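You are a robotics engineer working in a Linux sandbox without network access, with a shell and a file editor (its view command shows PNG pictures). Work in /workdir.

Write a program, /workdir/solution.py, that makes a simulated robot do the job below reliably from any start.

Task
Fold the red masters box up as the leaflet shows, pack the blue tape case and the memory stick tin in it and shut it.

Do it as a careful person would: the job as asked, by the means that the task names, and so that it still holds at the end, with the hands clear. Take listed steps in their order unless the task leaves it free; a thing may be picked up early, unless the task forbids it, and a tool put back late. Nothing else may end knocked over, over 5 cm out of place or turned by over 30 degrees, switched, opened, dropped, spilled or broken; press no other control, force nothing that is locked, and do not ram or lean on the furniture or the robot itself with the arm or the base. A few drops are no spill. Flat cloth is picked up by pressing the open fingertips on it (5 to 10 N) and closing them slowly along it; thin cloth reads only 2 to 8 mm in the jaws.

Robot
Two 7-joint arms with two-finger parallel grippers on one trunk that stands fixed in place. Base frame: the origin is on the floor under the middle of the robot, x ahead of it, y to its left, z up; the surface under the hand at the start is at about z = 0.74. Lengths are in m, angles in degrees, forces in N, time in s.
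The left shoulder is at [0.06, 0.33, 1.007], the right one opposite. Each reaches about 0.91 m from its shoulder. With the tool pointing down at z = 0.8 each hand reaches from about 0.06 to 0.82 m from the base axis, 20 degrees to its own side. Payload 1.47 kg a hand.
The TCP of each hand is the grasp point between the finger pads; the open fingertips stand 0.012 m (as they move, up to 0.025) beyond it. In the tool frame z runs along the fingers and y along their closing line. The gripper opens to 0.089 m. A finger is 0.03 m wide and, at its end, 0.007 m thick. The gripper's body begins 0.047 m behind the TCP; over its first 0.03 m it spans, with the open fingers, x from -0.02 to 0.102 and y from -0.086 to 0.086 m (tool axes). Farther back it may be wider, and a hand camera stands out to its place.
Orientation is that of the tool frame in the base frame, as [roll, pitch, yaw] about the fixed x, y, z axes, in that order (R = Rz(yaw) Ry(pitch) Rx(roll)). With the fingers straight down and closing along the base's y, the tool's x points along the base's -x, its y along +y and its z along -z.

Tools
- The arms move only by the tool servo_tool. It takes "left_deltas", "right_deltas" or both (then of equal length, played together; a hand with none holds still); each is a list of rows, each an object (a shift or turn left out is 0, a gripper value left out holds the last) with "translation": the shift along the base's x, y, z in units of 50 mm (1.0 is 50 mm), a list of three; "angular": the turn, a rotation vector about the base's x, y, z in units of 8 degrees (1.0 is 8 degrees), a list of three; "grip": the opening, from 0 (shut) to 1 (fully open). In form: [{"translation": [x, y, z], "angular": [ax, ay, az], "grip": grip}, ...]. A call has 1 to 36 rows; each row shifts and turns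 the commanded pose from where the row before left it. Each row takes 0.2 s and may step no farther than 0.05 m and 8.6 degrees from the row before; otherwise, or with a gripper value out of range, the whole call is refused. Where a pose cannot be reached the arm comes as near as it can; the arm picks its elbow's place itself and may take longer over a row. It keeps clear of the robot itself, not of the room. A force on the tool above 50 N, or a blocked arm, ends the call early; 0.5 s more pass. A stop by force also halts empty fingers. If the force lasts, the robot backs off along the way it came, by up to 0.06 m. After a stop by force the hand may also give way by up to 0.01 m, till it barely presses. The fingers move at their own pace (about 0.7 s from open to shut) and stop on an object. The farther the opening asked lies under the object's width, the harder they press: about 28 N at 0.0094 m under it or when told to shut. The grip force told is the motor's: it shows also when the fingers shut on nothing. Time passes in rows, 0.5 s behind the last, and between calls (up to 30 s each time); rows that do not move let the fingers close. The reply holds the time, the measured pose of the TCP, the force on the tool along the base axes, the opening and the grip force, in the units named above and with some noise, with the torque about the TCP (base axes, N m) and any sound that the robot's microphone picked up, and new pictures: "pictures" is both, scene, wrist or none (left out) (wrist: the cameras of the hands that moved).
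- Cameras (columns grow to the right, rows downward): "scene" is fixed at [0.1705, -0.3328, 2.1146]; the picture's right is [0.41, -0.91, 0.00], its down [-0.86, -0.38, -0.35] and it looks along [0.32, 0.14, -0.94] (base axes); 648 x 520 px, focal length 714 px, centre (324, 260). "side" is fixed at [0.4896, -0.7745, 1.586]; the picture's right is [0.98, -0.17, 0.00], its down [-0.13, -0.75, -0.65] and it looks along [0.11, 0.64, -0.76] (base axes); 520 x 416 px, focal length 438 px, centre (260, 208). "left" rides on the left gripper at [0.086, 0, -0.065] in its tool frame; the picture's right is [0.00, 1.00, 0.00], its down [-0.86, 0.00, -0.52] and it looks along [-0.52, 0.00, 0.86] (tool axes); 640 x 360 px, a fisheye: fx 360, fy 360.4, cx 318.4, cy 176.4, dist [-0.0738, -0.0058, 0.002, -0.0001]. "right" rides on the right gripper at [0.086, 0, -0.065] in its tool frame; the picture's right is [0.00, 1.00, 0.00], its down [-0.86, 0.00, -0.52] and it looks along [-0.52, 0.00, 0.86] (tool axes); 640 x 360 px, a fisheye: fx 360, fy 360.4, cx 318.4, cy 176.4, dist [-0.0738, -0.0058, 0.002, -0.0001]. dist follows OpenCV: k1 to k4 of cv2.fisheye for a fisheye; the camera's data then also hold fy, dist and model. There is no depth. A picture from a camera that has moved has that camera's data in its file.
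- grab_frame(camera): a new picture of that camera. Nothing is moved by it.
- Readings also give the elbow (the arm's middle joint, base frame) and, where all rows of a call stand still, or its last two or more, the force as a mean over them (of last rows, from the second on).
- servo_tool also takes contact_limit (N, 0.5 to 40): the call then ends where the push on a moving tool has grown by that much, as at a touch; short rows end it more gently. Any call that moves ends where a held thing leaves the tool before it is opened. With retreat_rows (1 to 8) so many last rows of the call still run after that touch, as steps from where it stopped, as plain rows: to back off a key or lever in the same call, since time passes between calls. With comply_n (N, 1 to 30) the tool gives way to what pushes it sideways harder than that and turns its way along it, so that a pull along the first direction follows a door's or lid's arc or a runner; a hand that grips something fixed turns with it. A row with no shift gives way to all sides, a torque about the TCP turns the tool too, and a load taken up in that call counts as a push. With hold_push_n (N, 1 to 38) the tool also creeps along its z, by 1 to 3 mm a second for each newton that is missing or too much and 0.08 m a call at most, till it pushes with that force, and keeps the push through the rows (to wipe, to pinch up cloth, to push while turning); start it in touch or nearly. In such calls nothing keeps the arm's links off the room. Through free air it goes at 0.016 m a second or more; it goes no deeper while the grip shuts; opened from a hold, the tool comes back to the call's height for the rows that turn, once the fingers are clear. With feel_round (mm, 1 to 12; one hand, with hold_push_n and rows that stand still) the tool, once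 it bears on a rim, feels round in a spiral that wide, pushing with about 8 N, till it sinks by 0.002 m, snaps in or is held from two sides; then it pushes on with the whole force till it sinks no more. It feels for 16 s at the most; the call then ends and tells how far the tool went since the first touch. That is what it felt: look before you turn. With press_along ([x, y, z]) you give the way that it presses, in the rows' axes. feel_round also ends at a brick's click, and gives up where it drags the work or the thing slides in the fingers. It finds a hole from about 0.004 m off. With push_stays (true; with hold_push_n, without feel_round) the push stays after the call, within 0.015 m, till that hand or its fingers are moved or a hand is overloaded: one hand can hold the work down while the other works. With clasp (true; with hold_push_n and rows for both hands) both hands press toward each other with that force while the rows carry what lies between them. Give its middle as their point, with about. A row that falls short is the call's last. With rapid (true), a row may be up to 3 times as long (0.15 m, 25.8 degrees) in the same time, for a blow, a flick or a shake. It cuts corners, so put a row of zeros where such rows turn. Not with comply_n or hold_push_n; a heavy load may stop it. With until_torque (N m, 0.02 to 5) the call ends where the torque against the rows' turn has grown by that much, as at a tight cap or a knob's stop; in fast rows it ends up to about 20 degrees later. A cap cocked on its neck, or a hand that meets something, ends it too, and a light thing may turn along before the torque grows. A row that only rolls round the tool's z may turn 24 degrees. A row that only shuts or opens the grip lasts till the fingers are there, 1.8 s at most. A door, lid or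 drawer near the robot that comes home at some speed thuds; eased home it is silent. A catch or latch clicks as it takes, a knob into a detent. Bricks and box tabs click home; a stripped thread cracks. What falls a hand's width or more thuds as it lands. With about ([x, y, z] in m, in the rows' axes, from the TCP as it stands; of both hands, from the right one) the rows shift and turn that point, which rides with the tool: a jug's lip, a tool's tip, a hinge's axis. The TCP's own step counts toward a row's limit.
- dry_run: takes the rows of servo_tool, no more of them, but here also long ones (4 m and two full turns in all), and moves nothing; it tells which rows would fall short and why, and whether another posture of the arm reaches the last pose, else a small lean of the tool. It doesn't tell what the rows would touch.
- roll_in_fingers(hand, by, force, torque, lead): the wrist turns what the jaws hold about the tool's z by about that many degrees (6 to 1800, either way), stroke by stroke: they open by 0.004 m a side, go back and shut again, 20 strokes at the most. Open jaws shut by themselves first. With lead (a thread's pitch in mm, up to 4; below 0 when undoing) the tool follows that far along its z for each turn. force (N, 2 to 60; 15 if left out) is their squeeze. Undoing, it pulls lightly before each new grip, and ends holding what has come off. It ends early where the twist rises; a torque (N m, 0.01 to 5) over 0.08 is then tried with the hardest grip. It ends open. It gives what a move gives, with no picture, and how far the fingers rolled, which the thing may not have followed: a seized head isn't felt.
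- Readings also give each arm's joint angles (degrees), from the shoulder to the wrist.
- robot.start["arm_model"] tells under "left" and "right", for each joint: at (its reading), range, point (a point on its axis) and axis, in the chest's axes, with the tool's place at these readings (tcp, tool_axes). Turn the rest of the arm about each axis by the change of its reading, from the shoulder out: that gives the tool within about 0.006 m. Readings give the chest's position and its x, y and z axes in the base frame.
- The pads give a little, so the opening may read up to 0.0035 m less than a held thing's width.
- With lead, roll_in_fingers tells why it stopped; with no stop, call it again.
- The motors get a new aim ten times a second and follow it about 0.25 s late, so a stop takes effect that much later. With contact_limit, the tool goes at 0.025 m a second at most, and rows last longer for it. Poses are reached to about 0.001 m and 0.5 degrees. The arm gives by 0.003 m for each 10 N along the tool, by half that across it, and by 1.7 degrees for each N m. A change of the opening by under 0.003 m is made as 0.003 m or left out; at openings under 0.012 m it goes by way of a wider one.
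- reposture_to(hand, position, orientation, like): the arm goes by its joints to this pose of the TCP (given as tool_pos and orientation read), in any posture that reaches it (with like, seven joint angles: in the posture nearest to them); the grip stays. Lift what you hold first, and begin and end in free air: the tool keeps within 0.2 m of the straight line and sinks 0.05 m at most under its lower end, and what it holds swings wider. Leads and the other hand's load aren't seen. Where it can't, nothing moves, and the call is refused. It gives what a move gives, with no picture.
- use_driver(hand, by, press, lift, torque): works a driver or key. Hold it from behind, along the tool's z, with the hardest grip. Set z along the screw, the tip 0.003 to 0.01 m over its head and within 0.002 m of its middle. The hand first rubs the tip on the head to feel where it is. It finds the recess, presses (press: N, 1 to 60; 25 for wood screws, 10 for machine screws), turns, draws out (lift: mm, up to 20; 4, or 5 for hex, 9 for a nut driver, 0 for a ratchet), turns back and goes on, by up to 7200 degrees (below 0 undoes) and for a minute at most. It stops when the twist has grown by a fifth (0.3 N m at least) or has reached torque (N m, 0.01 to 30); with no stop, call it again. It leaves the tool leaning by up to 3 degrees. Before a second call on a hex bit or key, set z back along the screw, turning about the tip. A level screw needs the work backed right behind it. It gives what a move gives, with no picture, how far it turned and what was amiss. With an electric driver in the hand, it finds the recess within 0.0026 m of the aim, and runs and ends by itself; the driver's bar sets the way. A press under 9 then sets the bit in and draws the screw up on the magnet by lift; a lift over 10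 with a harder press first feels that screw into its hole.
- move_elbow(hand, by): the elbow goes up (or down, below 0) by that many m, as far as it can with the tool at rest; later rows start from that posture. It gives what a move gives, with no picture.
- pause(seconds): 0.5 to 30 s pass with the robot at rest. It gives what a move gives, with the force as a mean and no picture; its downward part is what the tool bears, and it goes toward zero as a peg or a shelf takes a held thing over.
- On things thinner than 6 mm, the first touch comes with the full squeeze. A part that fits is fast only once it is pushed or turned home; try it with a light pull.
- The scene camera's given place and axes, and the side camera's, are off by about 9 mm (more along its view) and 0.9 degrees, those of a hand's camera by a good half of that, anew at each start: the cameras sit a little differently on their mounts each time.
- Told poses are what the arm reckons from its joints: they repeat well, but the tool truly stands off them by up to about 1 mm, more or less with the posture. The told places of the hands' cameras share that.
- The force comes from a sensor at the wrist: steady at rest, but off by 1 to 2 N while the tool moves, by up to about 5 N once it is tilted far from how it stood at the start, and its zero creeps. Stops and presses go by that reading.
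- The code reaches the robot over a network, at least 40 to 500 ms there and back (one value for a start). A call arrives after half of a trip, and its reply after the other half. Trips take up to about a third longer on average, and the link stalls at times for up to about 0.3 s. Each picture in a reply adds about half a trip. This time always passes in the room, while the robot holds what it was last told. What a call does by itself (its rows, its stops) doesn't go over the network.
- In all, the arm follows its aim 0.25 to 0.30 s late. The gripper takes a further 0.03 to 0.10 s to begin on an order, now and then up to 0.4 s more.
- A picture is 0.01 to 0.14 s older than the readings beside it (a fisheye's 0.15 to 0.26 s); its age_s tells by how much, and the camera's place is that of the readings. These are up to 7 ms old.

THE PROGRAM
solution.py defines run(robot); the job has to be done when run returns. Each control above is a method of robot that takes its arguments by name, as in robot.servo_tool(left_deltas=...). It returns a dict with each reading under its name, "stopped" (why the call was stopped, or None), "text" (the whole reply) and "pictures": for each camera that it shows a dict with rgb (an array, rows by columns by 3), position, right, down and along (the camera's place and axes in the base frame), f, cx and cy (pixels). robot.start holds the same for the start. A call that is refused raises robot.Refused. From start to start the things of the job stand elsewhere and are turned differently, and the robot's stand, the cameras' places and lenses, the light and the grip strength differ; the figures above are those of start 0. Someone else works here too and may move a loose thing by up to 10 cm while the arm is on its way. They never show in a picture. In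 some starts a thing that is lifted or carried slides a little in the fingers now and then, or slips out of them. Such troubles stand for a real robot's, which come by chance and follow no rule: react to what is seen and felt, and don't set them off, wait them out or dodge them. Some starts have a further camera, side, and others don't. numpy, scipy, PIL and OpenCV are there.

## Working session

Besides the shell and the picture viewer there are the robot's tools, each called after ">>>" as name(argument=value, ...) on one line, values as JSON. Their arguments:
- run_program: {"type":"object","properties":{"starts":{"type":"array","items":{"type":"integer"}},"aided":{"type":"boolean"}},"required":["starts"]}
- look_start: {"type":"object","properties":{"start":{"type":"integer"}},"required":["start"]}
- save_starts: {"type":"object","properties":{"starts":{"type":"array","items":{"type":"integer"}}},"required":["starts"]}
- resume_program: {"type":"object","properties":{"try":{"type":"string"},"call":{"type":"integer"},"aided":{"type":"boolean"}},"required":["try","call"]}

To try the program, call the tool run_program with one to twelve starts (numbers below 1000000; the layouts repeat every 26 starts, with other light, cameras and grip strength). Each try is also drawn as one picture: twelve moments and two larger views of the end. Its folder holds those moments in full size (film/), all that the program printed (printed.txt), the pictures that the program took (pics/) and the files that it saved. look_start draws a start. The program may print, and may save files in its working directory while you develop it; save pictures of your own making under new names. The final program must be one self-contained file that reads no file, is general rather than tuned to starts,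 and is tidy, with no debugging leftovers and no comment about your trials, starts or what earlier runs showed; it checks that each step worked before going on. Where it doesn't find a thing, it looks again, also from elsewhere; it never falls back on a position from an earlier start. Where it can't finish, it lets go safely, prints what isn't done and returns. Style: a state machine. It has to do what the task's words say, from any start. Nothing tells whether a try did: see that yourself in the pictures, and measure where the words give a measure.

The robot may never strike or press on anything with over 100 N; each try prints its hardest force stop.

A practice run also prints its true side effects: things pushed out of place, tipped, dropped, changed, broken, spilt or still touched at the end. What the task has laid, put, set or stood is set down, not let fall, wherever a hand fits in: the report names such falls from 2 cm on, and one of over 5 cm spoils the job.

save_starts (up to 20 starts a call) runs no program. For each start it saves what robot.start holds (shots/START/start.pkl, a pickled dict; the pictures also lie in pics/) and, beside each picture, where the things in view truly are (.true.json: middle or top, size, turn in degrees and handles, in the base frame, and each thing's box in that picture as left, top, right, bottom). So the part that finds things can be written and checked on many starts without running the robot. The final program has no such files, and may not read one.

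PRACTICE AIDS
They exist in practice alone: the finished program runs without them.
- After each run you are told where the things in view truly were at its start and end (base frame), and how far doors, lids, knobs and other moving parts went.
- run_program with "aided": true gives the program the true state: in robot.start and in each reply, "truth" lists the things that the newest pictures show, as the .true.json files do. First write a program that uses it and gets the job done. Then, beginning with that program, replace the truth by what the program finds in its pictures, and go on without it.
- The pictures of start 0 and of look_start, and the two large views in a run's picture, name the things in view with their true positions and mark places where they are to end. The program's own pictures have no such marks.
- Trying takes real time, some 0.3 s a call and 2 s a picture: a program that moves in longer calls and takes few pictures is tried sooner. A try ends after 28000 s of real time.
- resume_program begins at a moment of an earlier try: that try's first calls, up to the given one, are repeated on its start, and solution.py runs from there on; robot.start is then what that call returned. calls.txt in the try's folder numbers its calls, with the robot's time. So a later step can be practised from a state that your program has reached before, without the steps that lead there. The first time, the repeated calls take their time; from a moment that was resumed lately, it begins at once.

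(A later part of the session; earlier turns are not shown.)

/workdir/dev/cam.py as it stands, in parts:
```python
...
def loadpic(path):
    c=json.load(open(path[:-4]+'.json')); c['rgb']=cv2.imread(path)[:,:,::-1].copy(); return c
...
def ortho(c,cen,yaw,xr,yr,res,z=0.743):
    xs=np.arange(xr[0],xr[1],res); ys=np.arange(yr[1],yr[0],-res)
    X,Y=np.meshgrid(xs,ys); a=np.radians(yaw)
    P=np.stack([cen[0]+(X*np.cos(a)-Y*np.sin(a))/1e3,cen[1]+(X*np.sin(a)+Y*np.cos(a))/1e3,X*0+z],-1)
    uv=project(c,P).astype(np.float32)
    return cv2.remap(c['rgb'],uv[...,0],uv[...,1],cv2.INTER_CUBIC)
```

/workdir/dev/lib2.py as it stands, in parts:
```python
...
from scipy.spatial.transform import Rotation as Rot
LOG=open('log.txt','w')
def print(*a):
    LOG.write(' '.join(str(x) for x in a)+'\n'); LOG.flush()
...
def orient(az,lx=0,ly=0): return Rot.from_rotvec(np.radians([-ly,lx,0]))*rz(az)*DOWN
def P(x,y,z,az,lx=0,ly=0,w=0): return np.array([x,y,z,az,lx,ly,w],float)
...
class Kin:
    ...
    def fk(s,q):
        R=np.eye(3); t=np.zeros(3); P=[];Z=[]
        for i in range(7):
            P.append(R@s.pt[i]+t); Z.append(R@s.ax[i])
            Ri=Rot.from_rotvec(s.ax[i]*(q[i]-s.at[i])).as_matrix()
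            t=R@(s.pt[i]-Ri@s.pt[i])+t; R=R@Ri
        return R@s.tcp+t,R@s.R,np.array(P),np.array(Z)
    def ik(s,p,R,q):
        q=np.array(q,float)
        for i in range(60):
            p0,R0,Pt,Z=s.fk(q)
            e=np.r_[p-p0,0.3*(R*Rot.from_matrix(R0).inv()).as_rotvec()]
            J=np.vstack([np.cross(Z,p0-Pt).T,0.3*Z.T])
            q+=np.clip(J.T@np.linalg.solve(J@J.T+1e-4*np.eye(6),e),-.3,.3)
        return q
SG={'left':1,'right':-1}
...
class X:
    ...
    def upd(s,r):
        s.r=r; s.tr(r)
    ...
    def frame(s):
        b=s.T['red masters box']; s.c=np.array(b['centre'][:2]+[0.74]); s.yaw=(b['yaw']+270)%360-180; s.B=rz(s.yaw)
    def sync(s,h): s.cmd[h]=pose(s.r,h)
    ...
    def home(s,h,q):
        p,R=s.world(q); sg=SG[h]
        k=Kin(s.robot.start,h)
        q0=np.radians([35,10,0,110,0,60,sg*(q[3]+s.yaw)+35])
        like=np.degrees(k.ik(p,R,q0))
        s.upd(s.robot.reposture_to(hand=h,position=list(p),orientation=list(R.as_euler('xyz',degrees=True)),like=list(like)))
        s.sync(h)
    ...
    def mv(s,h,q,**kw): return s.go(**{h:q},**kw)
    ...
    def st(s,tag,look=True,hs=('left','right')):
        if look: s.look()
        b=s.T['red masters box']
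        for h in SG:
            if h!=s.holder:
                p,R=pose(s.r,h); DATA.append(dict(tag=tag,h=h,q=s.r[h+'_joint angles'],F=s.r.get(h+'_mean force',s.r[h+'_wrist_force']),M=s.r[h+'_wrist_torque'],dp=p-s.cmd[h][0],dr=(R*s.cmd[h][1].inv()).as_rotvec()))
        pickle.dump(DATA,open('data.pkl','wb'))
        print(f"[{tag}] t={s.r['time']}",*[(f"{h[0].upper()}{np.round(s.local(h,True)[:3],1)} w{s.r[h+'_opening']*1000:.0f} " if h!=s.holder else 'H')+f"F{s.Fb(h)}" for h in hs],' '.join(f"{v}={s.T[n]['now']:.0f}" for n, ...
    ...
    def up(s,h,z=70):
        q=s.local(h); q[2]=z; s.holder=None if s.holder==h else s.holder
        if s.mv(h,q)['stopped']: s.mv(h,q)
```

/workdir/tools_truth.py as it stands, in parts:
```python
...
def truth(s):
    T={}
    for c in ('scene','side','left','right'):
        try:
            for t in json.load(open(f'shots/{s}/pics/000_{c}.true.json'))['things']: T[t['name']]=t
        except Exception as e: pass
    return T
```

```bash
cd /workdir && cat dev/steps.py dev/e7.py dev/e5_front.py dev/e5.py dev/e6.py; cat L M; ls runs
```

```text
OTH={'left':'right','right':'left'}
def side(x,h):
    g=SG[h]; az=90*g
    T=lambda y,z:P(0,g*(y+15),z,az)
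    x.mv(h,[T(137,60),T(137,4)],still=1)
    x.mv(h,T(137,-6),step=2,contact_limit=2)
    z0=x.local(h,True)[2]
    pre=16
    x.mv(h,T(129.5-pre,z0-0.6),step=4,still=1)
    x.st('pre',False)
    x.mv(h,[T(91.5+(38-pre)*cosd(a),z0+(38-pre*np.interp(a,[0,50],[0,0.6]))*sind(a)) for a in range(5,56,5)])
    x.st('lifted')
    x.mv(h,[T(135,25),T(135,4)],step=15)
    x.st('rel')
    arc=lambda a,r=30:T(91.5+r*cosd(a)+1.5*sind(a),1.5+r*sind(a)-1.5*cosd(a))
    x.mv(h,[T(126,8),T(120,18),T(108,26)]+[arc(a) for a in range(90,136,15)],step=8,still=3); x.st('135')
    for i in range(2):
        x.mv(h,[arc(a) for a in (120,105,90,105,120,135)],step=8,still=3)
    x.mv(h,[arc(a) for a in (120,105,90)]+[T(115,30),T(120,70)],step=10); x.st('done')
def ear(x,h,e,top=160):
    g=SG[h]; az=90*g
    def T(a,z=12,r=28):
        u=np.array([e*cosd(a),-g*sind(a)]); n=np.array([e*sind(a),g*cosd(a)])
        c=np.array([68*e,g*95])+r*u+(1.5+abs(n[0])*9+abs(n[1])*15)*n
        return P(*c,z,az)
    x.mv(h,[T(-50,70),T(-50)])
    x.mv(h,[T(a) for a in range(-40,top+1,10)],still=3); x.st('ear in')
    x.mv(h,[T(a) for a in range(top-20,59,-20)]+[T(60,70)]); x.st('ear rel')

def front(x,h,y=12):
    g=SG[h]; az=90*g
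    T=lambda px,z,w=0,lx=0:at([px,g*y,z],[w/2+7,0,0],az,lx,0,w)   # outer tip corner of rear finger
    x.mv(h,[T(-165,60),T(-165,4)],still=1)
    x.mv(h,T(-165,-6),step=2,contact_limit=2)
    z0=x.local(h,True)[2]
    pre=11; L=83
    x.mv(h,T(-71.5-L+pre,z0-0.6),step=4,still=1)
    x.st('pre',False)
    x.mv(h,[T(-71.5-(L-pre)*cosd(a),z0+(L-pre*np.interp(a,[0,50],[0,0.6]))*sind(a)) for a in range(3,49,3)])
    x.st('lifted')
    x.mv(h,[T(-160,55),T(-165,12)],step=15)
    x.st('rel')
    w=45
    x.mv(h,[T(-71.5-5-L*cosd(a)-1.5*sind(a),L*sind(a)-15,w) for a in range(20,91,10)],step=10,still=1)
    x.st('wall up')
def roll(x,h,y=12):
    g=SG[h]; az=90*g; w=45
    T=lambda px,z,w=0,lx=0:at([px,g*y,z],[w/2+7,0,0],az,lx,0,w)   # outer tip corner of rear finger
    U=lambda px,z,w=0,lx=0:at([px,g*y,z],[w/2,0,0],az,lx,0,w)   # pad tip corner of rear finger
    r=29
    for f in (20,40,60,80,90):
        x.mv(h,T(-70+r*sind(f)-1.5*cosd(f)+4*f/90,40+r*cosd(f)+2*sind(f),w),step=6,still=1); x.st(f'roll {f}')
    for f,w in ((105,45),(120,40),(135,30),(150,22),(165,16),(180,11)):
        x.mv(h,U(-65+(r-3)*sind(f)-1.5*cosd(f),39.5+(r-3)*cosd(f)+1.5*sind(f),w),step=4,still=2); x.st(f'roll {f}')
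def side(x,h,tops):
    g=SG[h]; az=90*g
    T=lambda y,z:P(0,g*(y+15),z,az)
    x.mv(h,[T(137,60),T(137,4)],still=1)
    x.mv(h,T(137,-6),step=2,contact_limit=2)
    z0=x.local(h,True)[2]
    pre=14
    x.mv(h,T(129.5-pre,z0-0.3),step=4,still=1)
    x.st('pre',False)
    x.mv(h,[T(91.5+(38-pre)*cosd(a),z0+(38-pre*np.interp(a,[0,50],[0,0.6]))*sind(a)) for a in range(5,56,5)])
    x.st('lifted')
    x.mv(h,[T(135,25),T(135,4)],step=15)
    x.st('rel')
    arc=lambda a,r=30:T(91.5+r*cosd(a)+1.5*sind(a),1.5+r*sind(a)-1.5*cosd(a))
    x.mv(h,[T(126,8),T(120,18),T(108,26)],step=8)
    for top in tops:
        x.mv(h,[arc(a) for a in np.linspace(90,top,5)],step=8,still=3); x.st(f'top {top}')
        x.mv(h,[arc(a) for a in np.linspace(top,90,5)]+[T(110,30)],step=8); x.st('rel')
    x.mv(h,[T(120,70)],step=10)
def run(robot):
    x=X(robot)
    x.home('left',P(0,200,150,90)); x.home('right',P(0,-200,150,-90))
    x.hold('right',P(0,-50,0,-90,w=55),bias=(0,7)); x.st('hold'); x.frame()
    side(x,'left',(140,145,150,155,160))
    x.up('right'); x.go(right=P(0,-160,70,-90)); x.look(); x.frame()
    x.hold('left',P(0,50,0,90,w=55),bias=(0,-7)); x.st('hold'); x.frame()
    side(x,'right',(150,150,150,150))
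    ear(x,'right',-1); ear(x,'right',1)
    x.go(right=P(0,-160,70,-90));x.up('left'); x.go(left=P(0,160,70,90)); x.look(); x.frame()
    x.hold('right',P(0,-50,0,-90,w=55)); x.st('hold'); x.frame()
    ear(x,'left',-1); ear(x,'left',1)
    x.go(left=P(-100,100,70,90));x.up('right',30); x.st('end')
def front(x,h,y=12):
    g=SG[h]; az=90*g; w=60
    T=lambda px,z,lx=-5:at([px,g*y,z],[-w/2,0,0],az,lx,0,w)   # pad tip corner of the outer finger
    x.mv(h,[T(-160,60),T(-160,4)],still=1)
    x.mv(h,T(-160,-6),step=2,contact_limit=2)
    z0=x.local(h,True)[2]-T(0,0)[2]; print('z0',z0)
    x.mv(h,T(-141,z0+0.1),step=4,still=2)
    x.st('pre',False)
    x.mv(h,[T(px,z) for px,z in ((-140,8),(-138,16),(-134,24),(-128,30),(-121,33),(-110,33))],step=4)
    x.st('lifted')
    x.mv(h,[T(-148,33,0),T(-148,12,0),P(-113,g*y,14,az,w=60)],step=12)
    x.st('rel')
    x.mv(h,[P(-113,g*y,14,az,w=w) for w in (45,30,15,0)],still=3)
    x.st('pinch'); print(x.r[h+'_grasp_force'],x.r[h+'_opening'])
    for aa in ((10,20,30),(40,50,60),(70,80,90)):
        x.mv(h,[P(-71.5-42*cosd(a)+np.interp(a,[0,90],[0,3]),g*y,1.5+42*sind(a)+np.interp(a,[0,90],[12.5,10]),az,w=0) for a in aa],step=5)
        x.st('up')
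    x.mv(h,[P(-90,g*y,55,az,w=50)],step=10,still=2); x.st('rel')
    x.mv(h,[P(-95,g*y,95,az,w=50),P(-150,g*y,95,az,w=0)]); x.st('rel')
def roll(x,h,y=12):
    g=SG[h]; az=90*g
    T=lambda px,z,w=0,lx=0:at([px,g*y,z],[w/2+7,0,0],az,lx,0,w)   # outer tip corner of rear finger
    U=lambda px,z,w=0,lx=0:at([px,g*y,z],[w/2,0,0],az,lx,0,w)
    x.mv(h,[T(-135,45)]); 
    for px,z in ((-105,48),(-85,53),(-70,57)):
        x.mv(h,T(px,z),step=6);x.st('push')
    r=27
    for f,w in ((30,0),(50,10),(70,25),(90,40)):
        x.mv(h,T(-68+r*sind(f)-1.5*cosd(f)+4*f/90,40+r*cosd(f)+2*sind(f),w),step=6,still=1); x.st(f'roll {f}')
    for f,w in ((105,45),(120,40),(135,30),(150,22),(165,16),(180,11)):
        x.mv(h,U(-65+(r-3)*sind(f)-1.5*cosd(f),39.5+(r-3)*cosd(f)+1.5*sind(f),w),step=4,still=2); x.st(f'roll {f}')
    q=x.local(h); q[6]=35; x.mv(h,q,still=2); x.st('open'); x.up(h,70); x.st('up')
def run(robot):
    x=X(robot)
    x.look(); x.frame()
    x.hold('right',P(30,-58,0,-90,w=25),bias=(-6,0)); x.st('hold'); x.frame()
    front(x,'left'); x.frame(); roll(x,'left')
def front(x,h,y=25):
    g=SG[h]; az=90*g; w=60
    T=lambda px,z,lx=-5:at([px,g*y,z],[-w/2,0,0],az,lx,0,w)   # pad tip corner of the outer finger
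    x.mv(h,[T(-160,60),T(-160,4)],still=1)
    x.mv(h,T(-160,-6),step=2,contact_limit=2)
    z0=x.local(h,True)[2]-T(0,0)[2]; print('z0',z0)
    x.mv(h,T(-141,z0+0.3),step=4,still=2)
    x.st('pre',False)
    for px,z in ((-140,8),(-138.5,18),(-134,29),(-127,39),(-121,43),(-113,45),(-103,44),(-90,36),(-82,28)):
        x.mv(h,T(px,z),step=4); x.st('lifted')
    x.mv(h,[T(-110,36,0),T(-148,33,0),T(-148,14,0),P(-110,g*y,16,az,w=60)],step=12)
    x.st('rel')
    x.mv(h,[P(-110,g*y,16,az,w=w) for w in (45,30,15,0)],still=3)
    x.st('pinch')
    for aa in ((10,20,30),(40,50,60),(70,80,88)):
        x.mv(h,[P(-71.5-38.1*cosd(a)-6.8*sind(a)*0,g*y,1.5+38.1*sind(a)+14.5,az,w=0) for a in aa],step=5)
        x.st('up')
    x.mv(h,[P(-90,g*y,55,az,w=50)],step=10,still=2); x.st('rel')
    x.mv(h,[P(-95,g*y,95,az,w=50),P(-150,g*y,95,az,w=0)]); x.st('rel')
def run(robot):
    x=X(robot)
    x.look(); x.frame()
    x.hold('right',P(30,-45,0,-90,0,-18,w=25),bias=(-6,0)); x.st('hold'); x.frame()
    front(x,'left')
def run(robot):
    x=X(robot); x.holder='right'
    x.look(); x.frame(); h='left'; y=25; g=1; az=90
    T=lambda px,z,w=0,lx=0:at([px,g*y,z],[w/2+7,0,0],az,lx,0,w)   # outer tip corner of rear finger
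    U=lambda px,z,w=0,lx=0:at([px,g*y,z],[w/2,0,0],az,lx,0,w)
    x.w['left']=0
    x.mv(h,[T(-135,45),T(-105,48),T(-85,53),T(-70,55)],step=8); x.st('push')
    for px,z in ((-62,54),(-56,50),(-53,45),(-53,38),(-54,30),(-56,22),(-58,15)):
        x.mv(h,T(px,z),step=4,still=1); x.st(f'press {px} {z}')
    robot.grab_frame(camera=h)
    x.mv(h,[T(-53,46),T(-40,46,20)],step=5,still=1); x.st('out')
    for px,z,w in ((-40,40,40),(-41,33,42),(-44,26,40),(-49,20,30),(-55,17,22),(-61,16,15),(-65,16,9)):
        x.mv(h,U(px,z,w),step=4,still=2,pictures='wrist'); x.st(f'roll {px} {z}')
    q=x.local(h); q[6]=35; x.mv(h,q,still=2); x.st('open'); x.up(h,70); x.st('up')
#!/bin/bash
d=$(ls -d /workdir/runs/* | sort -V | tail -1); echo $d; cut -c1-${1:-250} $d/log.txt
#!/usr/bin/env python3
# montage of the last run's pictures: ./M cam [cols] [scale] [first] [count]
import sys,glob,cv2,numpy as np
run=sorted(glob.glob('/workdir/runs/*'))[-1]
a=sys.argv[1:]+[None]*5
fs=sorted(glob.glob(f'{run}/pics/*_{a[0]}.png'),key=lambda f:int(f.split('/')[-1].split('_')[0])); cols=int(a[1] or 3); sc=float(a[2] or .75)
fs=fs[int(a[3] or 0):][:int(a[4] or 12)]
ims=[]
for f in fs:
    im=cv2.resize(cv2.imread(f),None,fx=sc,fy=sc,interpolation=cv2.INTER_AREA); cv2.putText(im,f.split('/')[-1][:-4],(4,14),0,.5,(0,255,255),1); ims.append(im)
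while len(ims)%cols: ims.append(ims[0]*0)
cv2.imwrite('/workdir/v/m.png',np.vstack([np.hstack(ims[i:i+cols]) for i in range(0,len(ims),cols)]))
003_start0
004_start0
005_start25
006_start25
007_start25
008_start25
009_start25
010_start25
011_start25
012_start24
013_start25
014_start25
015_start25
016_start25
017_start25
018_start25
019_start25
020_start25
021_start25
022_start25
023_start25
024_start25
025_start25
026_start25
027_start25
028_start25
```

View /workdir/start0/pics/000_side.png

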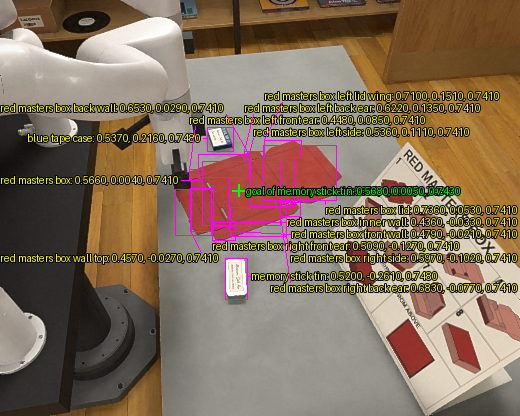

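```bash
cd /workdir && cat shots/25/pics/*scene.true.json | python3 -c "
import json,sys
d=json.load(sys.stdin)
for t in (d if isinstance(d,list) else d.get('things',d)): print(t)
" | cut -c1-420; cat runs/020_start25/log.txt | cut -c1-220; cat runs/021_start25/log.txt | cut -c1-220
```

```text
{'name': 'red masters box', 'centre': [0.56, -0.007, 0.741], 'size': [0.183, 0.143, 0.003], 'yaw': -96.0, 'tilt': 0, 'foot_top_z': [0.74, 0.743], 'box': [331, 260, 426, 337]}
{'name': 'blue tape case', 'centre': [0.416, 0.279, 0.748], 'size': [0.08, 0.057, 0.016], 'yaw': -84.0, 'tilt': 0, 'foot_top_z': [0.74, 0.756], 'box': [491, 221, 534, 251]}
{'name': 'red masters box inside', 'top': [0.562, -0.007, 0.743], 'size': [0.156, 0.106], 'yaw': -96.0}
{'name': 'memory stick tin', 'centre': [0.495, -0.238, 0.748], 'size': [0.094, 0.044, 0.017], 'yaw': -86.0, 'tilt': 0, 'foot_top_z': [0.74, 0.757], 'box': [248, 252, 293, 275]}
{'name': 'red masters box right front ear', 'centre': [0.458, -0.108, 0.741], 'handles': [[0.441, -0.102, 0.741]], 'moves': 'turns', 'axis': [0.1, 1.0, 0.0], 'pivot': [0.481, -0.111, 0.741], 'now': 0.0, 'shut_open': [90.0, 0.0], 'box': [323, 238, 341, 261]}
{'name': 'red masters box right side', 'centre': [0.549, -0.117, 0.741], 'moves': 'turns', 'axis': [-1.0, 0.1, 0.0], 'pivot': [0.551, -0.098, 0.741], 'now': 0.0, 'shut_open': [90.0, 0.0], 'box': [314, 259, 340, 325]}
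{'name': 'red masters box right back ear', 'centre': [0.639, -0.126, 0.741], 'handles': [[0.655, -0.123, 0.741]], 'moves': 'turns', 'axis': [-0.1, -1.0, 0.0], 'pivot': [0.617, -0.124, 0.741], 'now': 0.0, 'shut_open': [90.0, 0.0], 'box': [313, 322, 330, 346]}
{'name': 'red masters box left front ear', 'centre': [0.479, 0.112, 0.741], 'handles': [[0.461, 0.106, 0.741]], 'moves': 'turns', 'axis': [0.1, 1.0, 0.0], 'pivot': [0.503, 0.11, 0.741], 'now': 0.0, 'shut_open': [90.0, 0.0], 'box': [427, 250, 443, 274]}
{'name': 'red masters box front wall', 'centre': [0.469, 0.002, 0.741], 'moves': 'turns', 'axis': [0.1, 1.0, 0.0], 'pivot': [0.489, 0.0, 0.741], 'now': -0.0, 'shut_open': [90.0, 0.0], 'box': [340, 243, 428, 270]}
{'name': 'red masters box wall top', 'centre': [0.447, 0.004, 0.741], 'moves': 'turns', 'axis': [0.1, 1.0, 0.0], 'pivot': [0.451, 0.004, 0.741], 'now': 0.0, 'shut_open': [90.0, 0.0], 'box': [343, 240, 426, 253]}
{'name': 'red masters box inner wall', 'centre': [0.425, 0.006, 0.741], 'handles': [[0.415, 0.007, 0.741]], 'moves': 'turns', 'axis': [0.1, 1.0, 0.0], 'pivot': [0.444, 0.004, 0.741], 'now': 0.0, 'shut_open': [90.0, 0.0], 'box': [344, 225, 426, 250]}
{'name': 'red masters box left side', 'centre': [0.571, 0.103, 0.741], 'moves': 'turns', 'axis': [1.0, -0.1, 0.0], 'pivot': [0.569, 0.084, 0.741], 'now': 0.0, 'shut_open': [90.0, 0.0], 'box': [421, 272, 444, 338]}
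{'name': 'red masters box back wall', 'centre': [0.65, -0.016, 0.741], 'moves': 'turns', 'axis': [-0.1, -1.0, 0.0], 'pivot': [0.631, -0.014, 0.741], 'now': 0.0, 'shut_open': [90.0, 0.0], 'box': [330, 326, 421, 356]}
{'name': 'red masters box right lid wing', 'centre': [0.728, -0.125, 0.741], 'handles': [[0.735, -0.134, 0.741]], 'moves': 'turns', 'axis': [-1.0, 0.1, 0.0], 'pivot': [0.727, -0.111, 0.741], 'now': 0.0, 'shut_open': [90.0, 0.0], 'box': [309, 348, 331, 409]}
{'name': 'red masters box left back ear', 'centre': [0.66, 0.094, 0.741], 'handles': [[0.675, 0.085, 0.741]], 'moves': 'turns', 'axis': [-0.1, -1.0, 0.0], 'pivot': [0.638, 0.097, 0.741], 'now': 0.0, 'shut_open': [90.0, 0.0], 'box': [421, 336, 439, 359]}
{'name': 'box leaflet', 'centre': [0.776, -0.38, 0.873], 'size': [0.42, 0.193, 0.265], 'yaw': -74.0, 'tilt': 0, 'foot_top_z': [0.74, 1.005], 'box': [6, 326, 306, 479]}
[hold] t=141.2 L[-101.    99.1   70. ] w0 F[-0.2 -0.2  0.2] R[ 29.  -56.3   1.6] w28 F[-1.3 -2.5 35. ] LS=71 RS=70 LF=86 RF=84 LB=84 RB=88 [2. 1. 1.] -96.0 0
z0 0.8341561375013957
[pre] t=147.2 L[-110.1   11.9    2.7] w83 F[-12.9   1.6   3.5] R[ 27.4 -57.5   1.6] w27 F[-1.4 -2.4 34.9] LS=71 RS=70 LF=86 RF=84 LB=84 RB=88 [1. 0. 1.] -96.0 0
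[lifted] t=148.6 L[-109.4   12.5    8.5] w82 F[-10.    2.    0.1] R[ 27.8 -57.4   1.5] w27 F[ 0.2 -1.8 33.2] LS=71 RS=70 LF=86 RF=84 LB=84 RB=88 FW=2 WT=2 IW=2 [2. 1. 1.] -96.0 0
[lifted] t=150.5 L[-106.3   12.6   21.1] w82 F[-10.    2.5   1.1] R[ 27.9 -57.5   1.5] w27 F[ 0.3 -1.7 33.2] LS=71 RS=70 LF=86 RF=84 LB=84 RB=88 FW=7 WT=7 IW=7 [2. 1. 1.] -96.0 0
[lifted] t=152.9 L[-97.8  12.5  39.7] w82 F[-9.   2.5  1.9] R[ 28.  -57.5   1.5] w27 F[ 0.7 -1.5 33.1] LS=71 RS=70 LF=86 RF=84 LB=84 RB=88 FW=15 WT=14 IW=13 [2. 0. 1.] -96.0 0
[lifted] t=155.0 L[-88.2  11.7  52.1] w82 F[-7.   1.2  2.8] R[ 28.  -57.5   1.5] w27 F[ 0.6 -1.5 33.1] LS=71 RS=70 LF=86 RF=84 LB=84 RB=88 FW=22 WT=20 IW=14 [2. 0. 1.] -96.0 0
[lifted] t=157.9 L[-74.5  11.6  61.7] w80 F[-0.   0.2  0.2] R[ 28.1 -57.4   1.5] w27 F[ 0.5 -1.6 33.2] LS=71 RS=70 LF=86 RF=84 LB=84 RB=88 FW=5 WT=4 IW=-1 [2. 0. 1.] -96.0 0
[lifted] t=160.2 L[-57.5  12.2  70.3] w80 F[-0.1  0.1  0.2] R[ 28.1 -57.4   1.5] w27 F[ 0.5 -1.5 33.3] LS=71 RS=70 LF=86 RF=84 LB=84 RB=88 FW=5 WT=4 IW=-1 [2. 1. 1.] -96.0 0
[rel] t=163.0 L[-125.7   12.1   63. ] w80 F[ 0.  -0.1  0. ] R[ 28.1 -57.4   1.5] w27 F[ 0.4 -1.6 33.5] LS=71 RS=70 LF=86 RF=84 LB=84 RB=88 FW=5 WT=4 IW=-1 [2. 1. 1.] -96.0 0
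[hold] t=140.5 L[-101.    99.1   70. ] w0 F[-0.2 -0.1  0.2] R[ 29.7 -56.5   1.9] w27 F[-0.4 -2.2 33.8] LS=71 RS=70 LF=86 RF=84 LB=84 RB=88 [2. 2. 1.] -96.0 0
z0 0.8976160050170701
[pre] t=147.7 L[-114.7   12.2    2.9] w73 F[-15.    1.9   5.1] R[ 28.2 -58.7   1.9] w27 F[-0.  -2.2 34.3] LS=71 RS=70 LF=86 RF=84 LB=84 RB=88 [1. 0. 1.] -96.0 0
[lifted] t=151.1 L[-90.2  13.2  40.5] w73 F[-10.9   5.6  11.5] R[ 29.1 -58.6   1.9] w27 F[ 1.  -1.7 33.9] LS=71 RS=70 LF=86 RF=84 LB=84 RB=88 WT=48 IW=18 [2. 0. 1.] -96.0 0
[rel] t=154.0 L[-129.1   11.9   16. ] w70 F[-0.3 -0.1  0. ] R[ 29.1 -58.6   1.9] w27 F[ 0.8 -1.6 34.5] LS=71 RS=70 LF=86 RF=84 LB=84 RB=88 WT=21 IW=5 [2. 0. 1.] -96.0 0
[up] t=155.7 L[-118.4   11.6   16. ] w70 F[-0.2 -0.   0.1] R[ 29.1 -58.6   1.9] w27 F[ 0.8 -1.4 34.1] LS=71 RS=70 LF=86 RF=84 LB=84 RB=88 WT=21 IW=5 [2. 0. 1.] -96.0 0
[up] t=157.4 L[-113.8   12.1   24.5] w70 F[-0.1  0.1  0.1] R[ 29.1 -58.7   1.9] w27 F[ 0.9 -1.5 34.1] LS=71 RS=70 LF=86 RF=84 LB=84 RB=88 WT=21 IW=5 [2. 0. 1.] -96.0 0
[up] t=159.4 L[-109.3   12.4   33.7] w70 F[-1.8  1.1 -0.1] R[ 29.1 -58.7   1.9] w27 F[ 0.9 -1.5 34. ] LS=71 RS=70 LF=86 RF=84 LB=84 RB=88 FW=3 WT=25 IW=6 [2. 0. 1.] -96.0 0
[up] t=161.4 L[-101.5   11.8   43. ] w70 F[-3.4  0.4  0.4] R[ 29.1 -58.6   1.9] w27 F[ 1.  -1.4 34.1] LS=71 RS=70 LF=86 RF=84 LB=84 RB=88 FW=6 WT=34 IW=9 [2. 0. 1.] -96.0 0
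[up] t=163.5 L[-89.1  11.4  48.8] w71 F[-3.7  0.5  1.4] R[ 29.2 -58.6   1.9] w27 F[ 0.8 -1.4 34.4] LS=71 RS=70 LF=86 RF=84 LB=84 RB=88 FW=9 WT=46 IW=14 [2. 0. 1.] -96.0 0
[up] t=165.8 L[-72.   11.2  48.7] w71 F[-4.  -0.   1.4] R[ 29.2 -58.6   1.9] w27 F[ 1.  -1.4 34.1] LS=71 RS=70 LF=86 RF=84 LB=84 RB=88 FW=12 WT=67 IW=15 [2. 0. 1.] -96.0 0
[up] t=167.9 L[-56.3  11.1  42.5] w70 F[-3.8 -1.   0.3] R[ 29.2 -58.6   1.9] w27 F[ 1.1 -1.4 34. ] LS=71 RS=70 LF=86 RF=84 LB=84 RB=88 FW=12 WT=91 IW=14 [2. 0. 1.] -96.0 0
[up] t=170.1 L[-41.7  10.9  35.9] w71 F[-3.5  0.   1. ] R[ 29.2 -58.6   1.9] w27 F[ 1.1 -1.4 34.3] LS=71 RS=70 LF=86 RF=85 LB=84 RB=88 FW=10 WT=116 IW=14 [3. 0. 1.] -96.0 0
[up] t=171.8 L[-35.5  12.1  33.1] w70 F[-5.5  1.8  2.5] R[ 29.7 -58.4   1.7] w27 F[ 3.  -0.4 33.1] LS=71 RS=70 LF=86 RF=86 LB=84 RB=88 FW=5 WT=126 IW=12 [3. 0. 1.] -96.0 0
[rel] t=174.7 L[-89.8  12.5  94.8] w70 F[-0.1 -0.3  0.2] R[ 29.3 -58.5   1.7] w27 F[ 1.2 -1.4 33.8] LS=71 RS=70 LF=86 RF=84 LB=84 RB=88 FW=1 WT=66 IW=5 [3. 0. 1.] -96.0 0
```

```bash
cd /workdir && cat dev/cam.py dev/o1.py tools_truth.py; python3 -c "
from tools_truth import truth
import numpy as np
for s in range(26):
    T=truth(s)
    f=lambda n:(T[n]['centre'][:2],T[n]['yaw']) if n in T else None
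    print(s,f('red masters box'),f('blue tape case'),f('memory stick tin'),f('box leaflet'),[k for k in T if not k.startswith('red masters') and k not in('blue tape case','memory stick tin','box leaflet')])
"
```

```text
import numpy as np, cv2, json
def loadpic(path):
    c=json.load(open(path[:-4]+'.json')); c['rgb']=cv2.imread(path)[:,:,::-1].copy(); return c
def project(c,P):
    Q=(P-np.array(c['position']))@np.array([c['right'],c['down'],c['along']]).T
    if c.get('model')=='fisheye':
        r=np.hypot(Q[...,0],Q[...,1]); th=np.arctan2(r,Q[...,2]); k=c['dist']
        td=th*(1+k[0]*th**2+k[1]*th**4+k[2]*th**6+k[3]*th**8)/np.maximum(r,1e-9)
        return np.stack([c['f']*Q[...,0]*td+c['cx'],c['fy']*Q[...,1]*td+c['cy']],-1)
    return np.stack([c['f']*Q[...,0]/Q[...,2]+c['cx'],c['f']*Q[...,1]/Q[...,2]+c['cy']],-1)
def ortho(c,cen,yaw,xr,yr,res,z=0.743):
    xs=np.arange(xr[0],xr[1],res); ys=np.arange(yr[1],yr[0],-res)
    X,Y=np.meshgrid(xs,ys); a=np.radians(yaw)
    P=np.stack([cen[0]+(X*np.cos(a)-Y*np.sin(a))/1e3,cen[1]+(X*np.sin(a)+Y*np.cos(a))/1e3,X*0+z],-1)
    uv=project(c,P).astype(np.float32)
    return cv2.remap(c['rgb'],uv[...,0],uv[...,1],cv2.INTER_CUBIC)
import sys; sys.path.insert(0,'dev'); sys.path.insert(0,'.')
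from cam import *
from tools_truth import truth
ims=[]
for run,s,names in (('003_start0',0,['007_right','009_right','011_right']),('012_start24',24,['003_left','005_left','006_left'])):
    b=truth(s)['red masters box']
    for n in names:
        c=loadpic(f'runs/{run}/pics/{n}.png')
        print(n,np.round(c['position'],3),np.round(c['along'],2))
        ims.append(ortho(c,b['centre'],b['yaw']+90,(-180,300),(-150,150),1.0))
cv2.imwrite('v/o1.png',np.vstack([np.hstack(ims[:3]),np.hstack(ims[3:])])[:,:,::-1])
import pickle,json,cv2,numpy as np
def truth(s):
    T={}
    for c in ('scene','side','left','right'):
        try:
            for t in json.load(open(f'shots/{s}/pics/000_{c}.true.json'))['things']: T[t['name']]=t
        except Exception as e: pass
    return T
0 ([0.566, 0.004], -74.0) ([0.537, 0.216], -83.0) ([0.52, -0.261], -95.0) None []
1 ([0.535, -0.055], -92.0) ([0.467, 0.139], -84.0) ([0.502, -0.325], -86.0) None []
2 ([0.554, -0.094], -73.0) ([0.511, 0.087], 180.0) ([0.479, -0.353], -87.0) None []
3 ([0.501, -0.103], -117.0) ([0.468, 0.13], -83.0) ([0.518, -0.34], -97.0) None []
4 ([0.55, -0.074], -75.0) ([0.532, 0.156], -87.0) ([0.567, -0.385], -85.0) None []
5 ([0.489, 0.107], -126.0) ([0.499, 0.343], -83.0) ([0.429, -0.163], -77.0) None []
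6 ([0.517, 0.015], -77.0) ([0.441, 0.193], 11.0) ([0.487, -0.265], -93.0) None []
7 ([0.506, -0.022], -113.0) ([0.555, 0.181], -90.0) ([0.545, -0.315], -88.0) None []
8 ([0.547, -0.001], -67.0) ([0.464, 0.195], -87.0) ([0.538, -0.25], -96.0) None []
9 ([0.532, -0.059], -95.0) ([0.522, 0.158], -91.0) ([0.501, -0.302], -87.0) None []
10 ([0.633, -0.098], 114.0) ([0.489, 0.121], -85.0) ([0.541, -0.359], -83.0) None []
11 ([0.513, 0.043], -83.0) ([0.49, 0.216], -89.0) ([0.422, -0.181], 2.0) None []
12 ([0.571, 0.0], -69.0) ([0.472, 0.216], -92.0) ([0.512, -0.231], -163.0) None []
13 ([0.518, 0.163], -70.0) ([0.427, 0.361], -92.0) ([0.498, -0.091], -7.0) None []
14 ([0.565, -0.07], -107.0) ([0.506, 0.198], -97.0) ([0.495, -0.296], -94.0) ([0.769, -0.47], -83.0) []
15 ([0.563, 0.002], -112.0) ([0.535, 0.215], -91.0) ([0.478, -0.183], 25.0) None []
16 ([0.577, 0.027], -95.0) ([0.51, 0.281], -85.0) ([0.53, -0.184], -98.0) None []
17 ([0.521, 0.025], -79.0) ([0.449, 0.196], -87.0) ([0.457, -0.346], -84.0) None []
18 ([0.546, 0.042], -95.0) ([0.494, 0.263], -93.0) ([0.523, -0.217], -87.0) None []
19 ([0.605, -0.052], -54.0) ([0.561, 0.174], -89.0) ([0.565, -0.369], -83.0) None []
20 ([0.585, 0.059], -93.0) ([0.432, 0.218], -84.0) ([0.433, -0.183], 43.0) None []
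21 ([0.58, 0.074], -79.0) ([0.492, 0.266], -90.0) ([0.497, -0.181], 18.0) None []
22 ([0.524, 0.113], -79.0) ([0.506, 0.296], -89.0) ([0.523, -0.189], -89.0) None []
23 ([0.501, 0.049], -65.0) ([0.474, 0.283], 141.0) ([0.442, -0.161], -86.0) None []
24 ([0.505, 0.119], -90.0) ([0.46, 0.286], 6.0) ([0.443, -0.157], -97.0) None []
25 ([0.56, -0.007], -96.0) ([0.416, 0.279], -84.0) ([0.495, -0.238], -86.0) ([0.776, -0.38], -74.0) []
```

```bash
cd /workdir && cat > dev/o2.py <<'E'
import sys,os; sys.path.insert(0,'dev'); sys.path.insert(0,'.')
from cam import *
ims=[]
for s in range(26):
    c=loadpic(f'shots/{s}/pics/000_scene.png')
    im=ortho(c,(0,0),0,(250,1150),(-750,650),4.5,z=0.74)
    for x in (0.36,0.5,0.9): cv2.line(im,(int((x*1000-250)/4.5),0),(int((x*1000-250)/4.5),20),(0,255,255),1)
    cv2.line(im,(0,int(650/4.5)),(12,int(650/4.5)),(0,255,255),1)
    cv2.putText(im,str(s),(150,20),0,.6,(255,255,0),2)
    ims.append(im)
ims+= [ims[0]*0]*2
cv2.imwrite('v/o2.png',np.vstack([np.hstack(ims[i:i+7]) for i in range(0,28,7)])[:,:,::-1])
E
python3 dev/o2.py
```

```text
(no output)
```

View /workdir/v/o2.png

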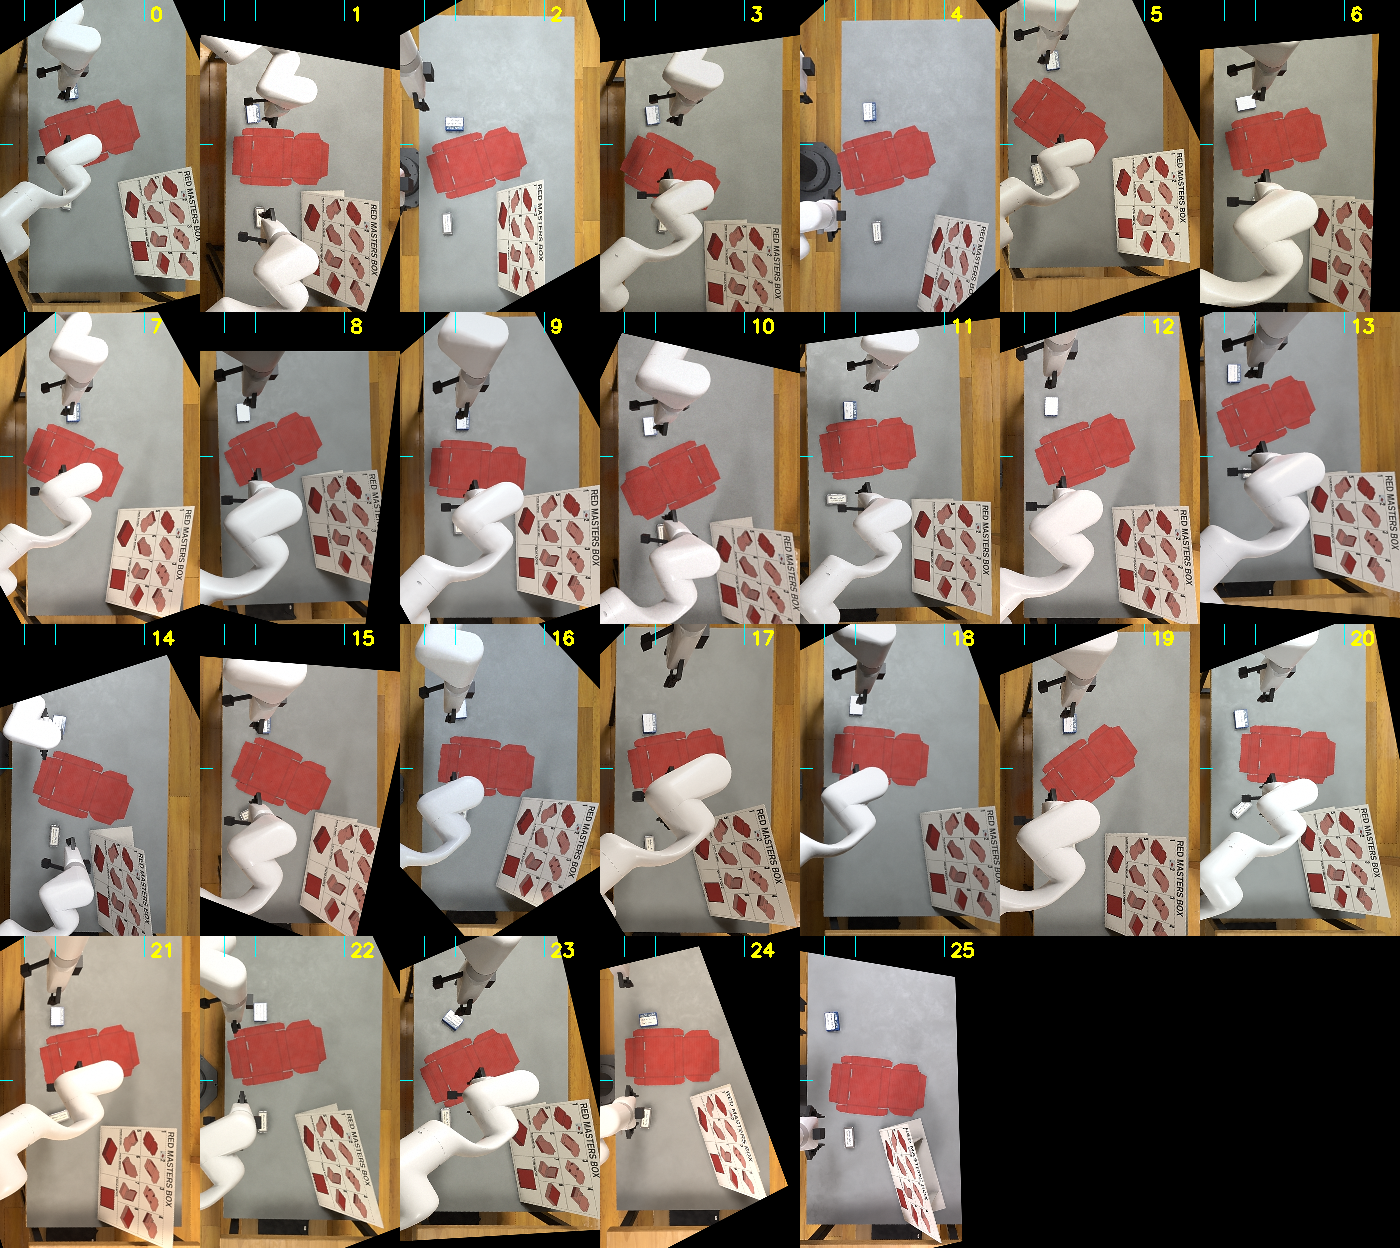

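```bash
cd /workdir
cat > dev/e8.py <<'E'
def drag(x,h,tx,ty,tyaw,n=12,w=80):
    g=SG[h]; az=90*g
    x.mv(h,[P(0,0,60,az,w=w),P(0,0,6,az,w=w)],still=1)
    d=np.array([tx,ty,0.74])-x.c; da=tyaw-x.yaw
    k=int(max(np.linalg.norm(d)/0.012,abs(da)/4))+1
    z=[{'translation':[0,0,0]}]
    r=x.robot.servo_tool(**{h+'_deltas':z*5+[{'translation':list(d/k/0.05),'angular':[0,0,da/k/8]}]*k+z*2},hold_push_n=n)
    x.upd(r); x.sync(h); print(r['stopped']); x.st('dragged')
    x.up(h,70); x.st('up'); x.frame(); print(x.c,x.yaw)
def run(robot):
    x=X(robot)
    x.home('left',P(0,200,150,90)); x.home('right',P(0,-200,150,-90))
    drag(x,'left',0.50,0.06,40,n=8)
    drag(x,'left',0.485,0.03,0,n=15)
E
cat dev/lib2.py dev/steps.py dev/e8.py > solution.py
```

```text
(no output)
```

>>> run_program(starts=[25], aided=true)

```text
start 25: the program ran to its end; ended at 30 s after 17 calls; force stops 0; side effects: none; picture: runs/029_start25/film.png
truly, at the start (base frame, m): red masters box middle [0.56, -0.007, 0.741], turned -96.0 degrees; blue tape case middle [0.416, 0.279, 0.748], turned -84.0 degrees; red masters box inside top [0.562, -0.007, 0.743], turned -96.0 degrees; memory stick tin middle [0.495, -0.238, 0.748], turned -86.0 degrees; red masters box right front ear middle [0.458, -0.108, 0.741], turned to 0.0 degrees (shut 90.0, open 0.0); red masters box right side middle [0.549, -0.117, 0.741], turned to 0.0 degrees (shut 90.0, open 0.0); red masters box right back ear middle [0.639, -0.126, 0.741], turned to 0.0 degrees (shut 90.0, open 0.0); red masters box left front ear middle [0.479, 0.112, 0.741], turned to 0.0 degrees (shut 90.0, open 0.0); red masters box front wall middle [0.469, 0.002, 0.741], turned to -0.0 degrees (shut 90.0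, open 0.0); red masters box wall top middle [0.447, 0.004, 0.741], turned to 0.0 degrees (shut 90.0, open 0.0); red masters box inner wall middle [0.425, 0.006, 0.741], turned to 0.0 degrees (shut 90.0, open 0.0); red masters box left side middle [0.571, 0.103, 0.741], turned to 0.0 degrees (shut 90.0, open 0.0); red masters box back wall middle [0.65, -0.016, 0.741], turned to 0.0 degrees (shut 90.0, open 0.0); red masters box right lid wing middle [0.728, -0.125, 0.741], turned to 0.0 degrees (shut 90.0, open 0.0); red masters box left back ear middle [0.66, 0.094, 0.741], turned to 0.0 degrees (shut 90.0, open 0.0); box leaflet middle [0.776, -0.38, 0.873], turned -74.0 degrees
truly, at the end (base frame, m): red masters box middle [0.499, 0.031, 0.742], turned -87.0 degrees; blue tape case middle [0.416, 0.279, 0.748], turned -84.0 degrees; red masters box inside top [0.5, 0.031, 0.743], turned -87.0 degrees; memory stick tin middle [0.495, -0.238, 0.748], turned -86.0 degrees; red masters box front wall middle [0.408, 0.026, 0.742], turned to 0.0 degrees (shut 90.0, open 0.0); red masters box back wall middle [0.589, 0.035, 0.742], turned to -0.0 degrees (shut 90.0, open 0.0); red masters box wall top middle [0.386, 0.025, 0.742], turned to -0.0 degrees (shut 90.0, open 0.0); red masters box left side middle [0.493, 0.141, 0.742], turned to 0.0 degrees (shut 90.0, open 0.0); red masters box right side middle [0.504, -0.08, 0.742], turned to 0.0 degrees (shut 90.0, open 0.0); red masters box inner wall middle [0.364, 0.024, 0.742], turned to -0.0 degrees (shut 90.0, open 0.0); red masters box left front ear middle [0.401, 0.136, 0.742], turned to 0.0 degrees (shut 90.0, open 0.0); red masters box right front ear middle [0.413, -0.084, 0.742], turned to 0.1 degrees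 (shut 90.0, open 0.0); red masters box left back ear middle [0.583, 0.146, 0.742], turned to 0.1 degrees (shut 90.0, open 0.0); red masters box right back ear middle [0.594, -0.075, 0.742], turned to 0.0 degrees (shut 90.0, open 0.0); red masters box lid middle [0.675, 0.04, 0.742], turned to 0.0 degrees (shut 90.0, open 0.0); red masters box left lid wing middle [0.672, 0.141, 0.742], turned to 0.0 degrees (shut 90.0, open 0.0)
truly, parts that move: red masters box right front ear turns from 90 (shut) to 0 (open) degrees: 0 at the start, 0 to 0.1 on the way, 0.1 at the end; red masters box right side turns from 90 (shut) to 0 (open) degrees: 0 at the start, 0 to 0 on the way, 0 at the end; red masters box right back ear turns from 90 (shut) to 0 (open) degrees: 0 at the start, 0 to 0 on the way, 0 at the end; red masters box left front ear turns from 90 (shut) to 0 (open) degrees: 0 at the start, 0 to 0 on the way, 0 at the end; red masters box front wall turns from 90 (shut) to 0 (open) degrees: -0 at the start, -0 to -0 on the way, 0 at the end; red masters box wall top turns from 90 (shut) to 0 (open) degrees: 0 at the start, 0 to 0 on the way, -0 at the end; red masters box inner wall turns from 90 (shut) to 0 (open) degrees: 0 at the start, 0 to 0 on the way, -0 at the end; red masters box left side turns from 90 (shut) to 0 (open) degrees: 0 at the start, 0 to 0 on the way, 0 at the end
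```

```bash
cd /workdir && ./L
```

```text
/workdir/runs/029_start25
None
[dragged] t=18.3 L[-63.   57.8   2.2] w80 F[ 2.  -1.2  7.3] R[  -0.2 -199.9  162.3] w89 F[ 0.   0.  -0.1]  [-45.  45.   1.] -85.0 0
[up] t=20.2 L[-66.6  60.8  63.7] w79 F[-0.1 -0.   0. ] R[  -0.1 -199.7  162.2] w89 F[ 0.2 -0.1 -0.1]  [-46.  45.   2.] -85.0 0
[0.52 0.04 0.74] 5.0
None
[dragged] t=26.1 L[-29.4  -6.6   2.6] w81 F[ 4.3  3.4 13.6] R[  -1.8 -249.4  162.3] w89 F[ 0.  -0.2 -0.1]  [-21. -10.   1.] -87.0 0
   STOP stopped in row 2 (left hand): the held thing left the tool; the commanded pose is now the measured one
[up] t=28.8 L[-29.7  -7.   69.6] w79 F[-0.2  0.1  0. ] R[  -1.7 -249.5  162.2] w89 F[ 0.1 -0.2 -0.1]  [-21. -10.   2.] -87.0 0
[0.5  0.03 0.74] 3.0
```

```bash
cd /workdir
python3 - <<'E'
import pickle,numpy as np,sys
src=open('dev/lib2.py').read().replace("LOG=open('log.txt','w')","LOG=sys.stdout")
exec(src)
st=pickle.load(open('shots/25/start.pkl','rb'))
for h in SG:
    k=Kin(st,h); print(np.degrees(k.lim).T)
    for x,y,lx,az in ((.29,.05,-20,0),(.29,.05,-30,0),(.36,.05,-25,0),(.42,.05,-25,0),(.42,.05,-40,90*SG[h]),(.29,.05,-25,180)):
        R=orient(az,lx,0); p=np.array([x,y,.735])-R.apply([0,0,.024])
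        q0=np.radians([35,10,0,110,0,60,SG[h]*az+35]); q=k.ik(p,R,q0)
        print(h,x,y,lx,az,np.round(np.degrees(q)),np.round(k.fk(q)[0]-p,3),np.round(k.fk(q)[2][[3,5]],2).ravel())
E
grep -n "joint" runs/029_start25/calls.txt | head -3; head -c 1500 runs/029_start25/calls.txt
```

```text
[[-175. -116. -175.   -3. -175.  -95. -175.]
 [ 175.  118.  175.  181.  175.  178.  175.]]
left 0.29 0.05 -20 0 [ 27.   5.  25. 155. -68.  19. 116.] [-0.  0.  0.] [0.12 0.28 1.29 0.23 0.12 1.  ]
left 0.29 0.05 -30 0 [ 10.   8.  48. 154. -87.  31. 138.] [-0. -0. -0.] [0.13 0.28 1.29 0.2  0.1  1.  ]
left 0.36 0.05 -25 0 [ 37.  11.   7. 147. -80.  19. 120.] [ 0. -0. -0.] [0.14 0.26 1.28 0.28 0.12 1.  ]
left 0.42 0.05 -25 0 [ 52.  17. -14. 140. -72.  12. 109.] [-0. -0. -0.] [0.15 0.23 1.27 0.33 0.12 0.99]
left 0.42 0.05 -40 90 [  63.   18.  -18.  141. -106.   24.  239.] [0. 0. 0.] [0.14 0.22 1.27 0.3  0.09 0.98]
left 0.29 0.05 -25 180 [ 18.   6.  36. 154. -79.  24. 308.] [0. 0. 0.] [0.12 0.28 1.29 0.22 0.11 1.  ]
[[-175. -116. -175.   -3. -175.  -95. -175.]
 [ 175.  118.  175.  181.  175.  178.  175.]]
right 0.29 0.05 -20 0 [ 55.  16.   8. 138. -53.  25. 110.] [ 0.  0. -0.] [ 0.13 -0.22  1.27  0.22 -0.02  1.  ]
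right 0.29 0.05 -30 0 [ 62.  17.   5. 138. -69.  31. 130.] [-0. -0.  0.] [ 0.12 -0.21  1.27  0.2  -0.01  0.99]
right 0.36 0.05 -25 0 [ 62.  20.  -6. 133. -58.  22. 110.] [ 0.  0. -0.] [ 0.14 -0.2   1.26  0.27 -0.02  0.99]
right 0.42 0.05 -25 0 [ 61.  25. -12. 128. -51.  18.  99.] [ 0. -0.  0.] [ 0.15 -0.19  1.25  0.32 -0.03  0.99]
right 0.42 0.05 -40 -90 [ 89.  31. -36. 128. -76.  17. 222.] [-0. -0. -0.] [ 0.09 -0.14  1.24  0.28 -0.01  0.98]
right 0.29 0.05 -25 180 [ 57.  16.   7. 138. -62.  28. -59.] [-0. -0.  0.] [ 0.13 -0.21  1.27  0.21 -0.02  1.  ]
1 5.8 s reposture_to
2 11.4 s reposture_to
3 13.8 s servo_tool
4 18.3 s servo_tool
5 18.5 s grab_frame
6 18.8 s grab_frame
7 20.2 s servo_tool
8 20.4 s grab_frame
9 20.7 s grab_frame
10 23.1 s servo_tool
11 26.1 s servo_tool
12 26.3 s grab_frame
13 26.6 s grab_frame
14 27.9 s servo_tool
15 28.8 s servo_tool
16 29.0 s grab_frame
17 29.3 s grab_frame
```

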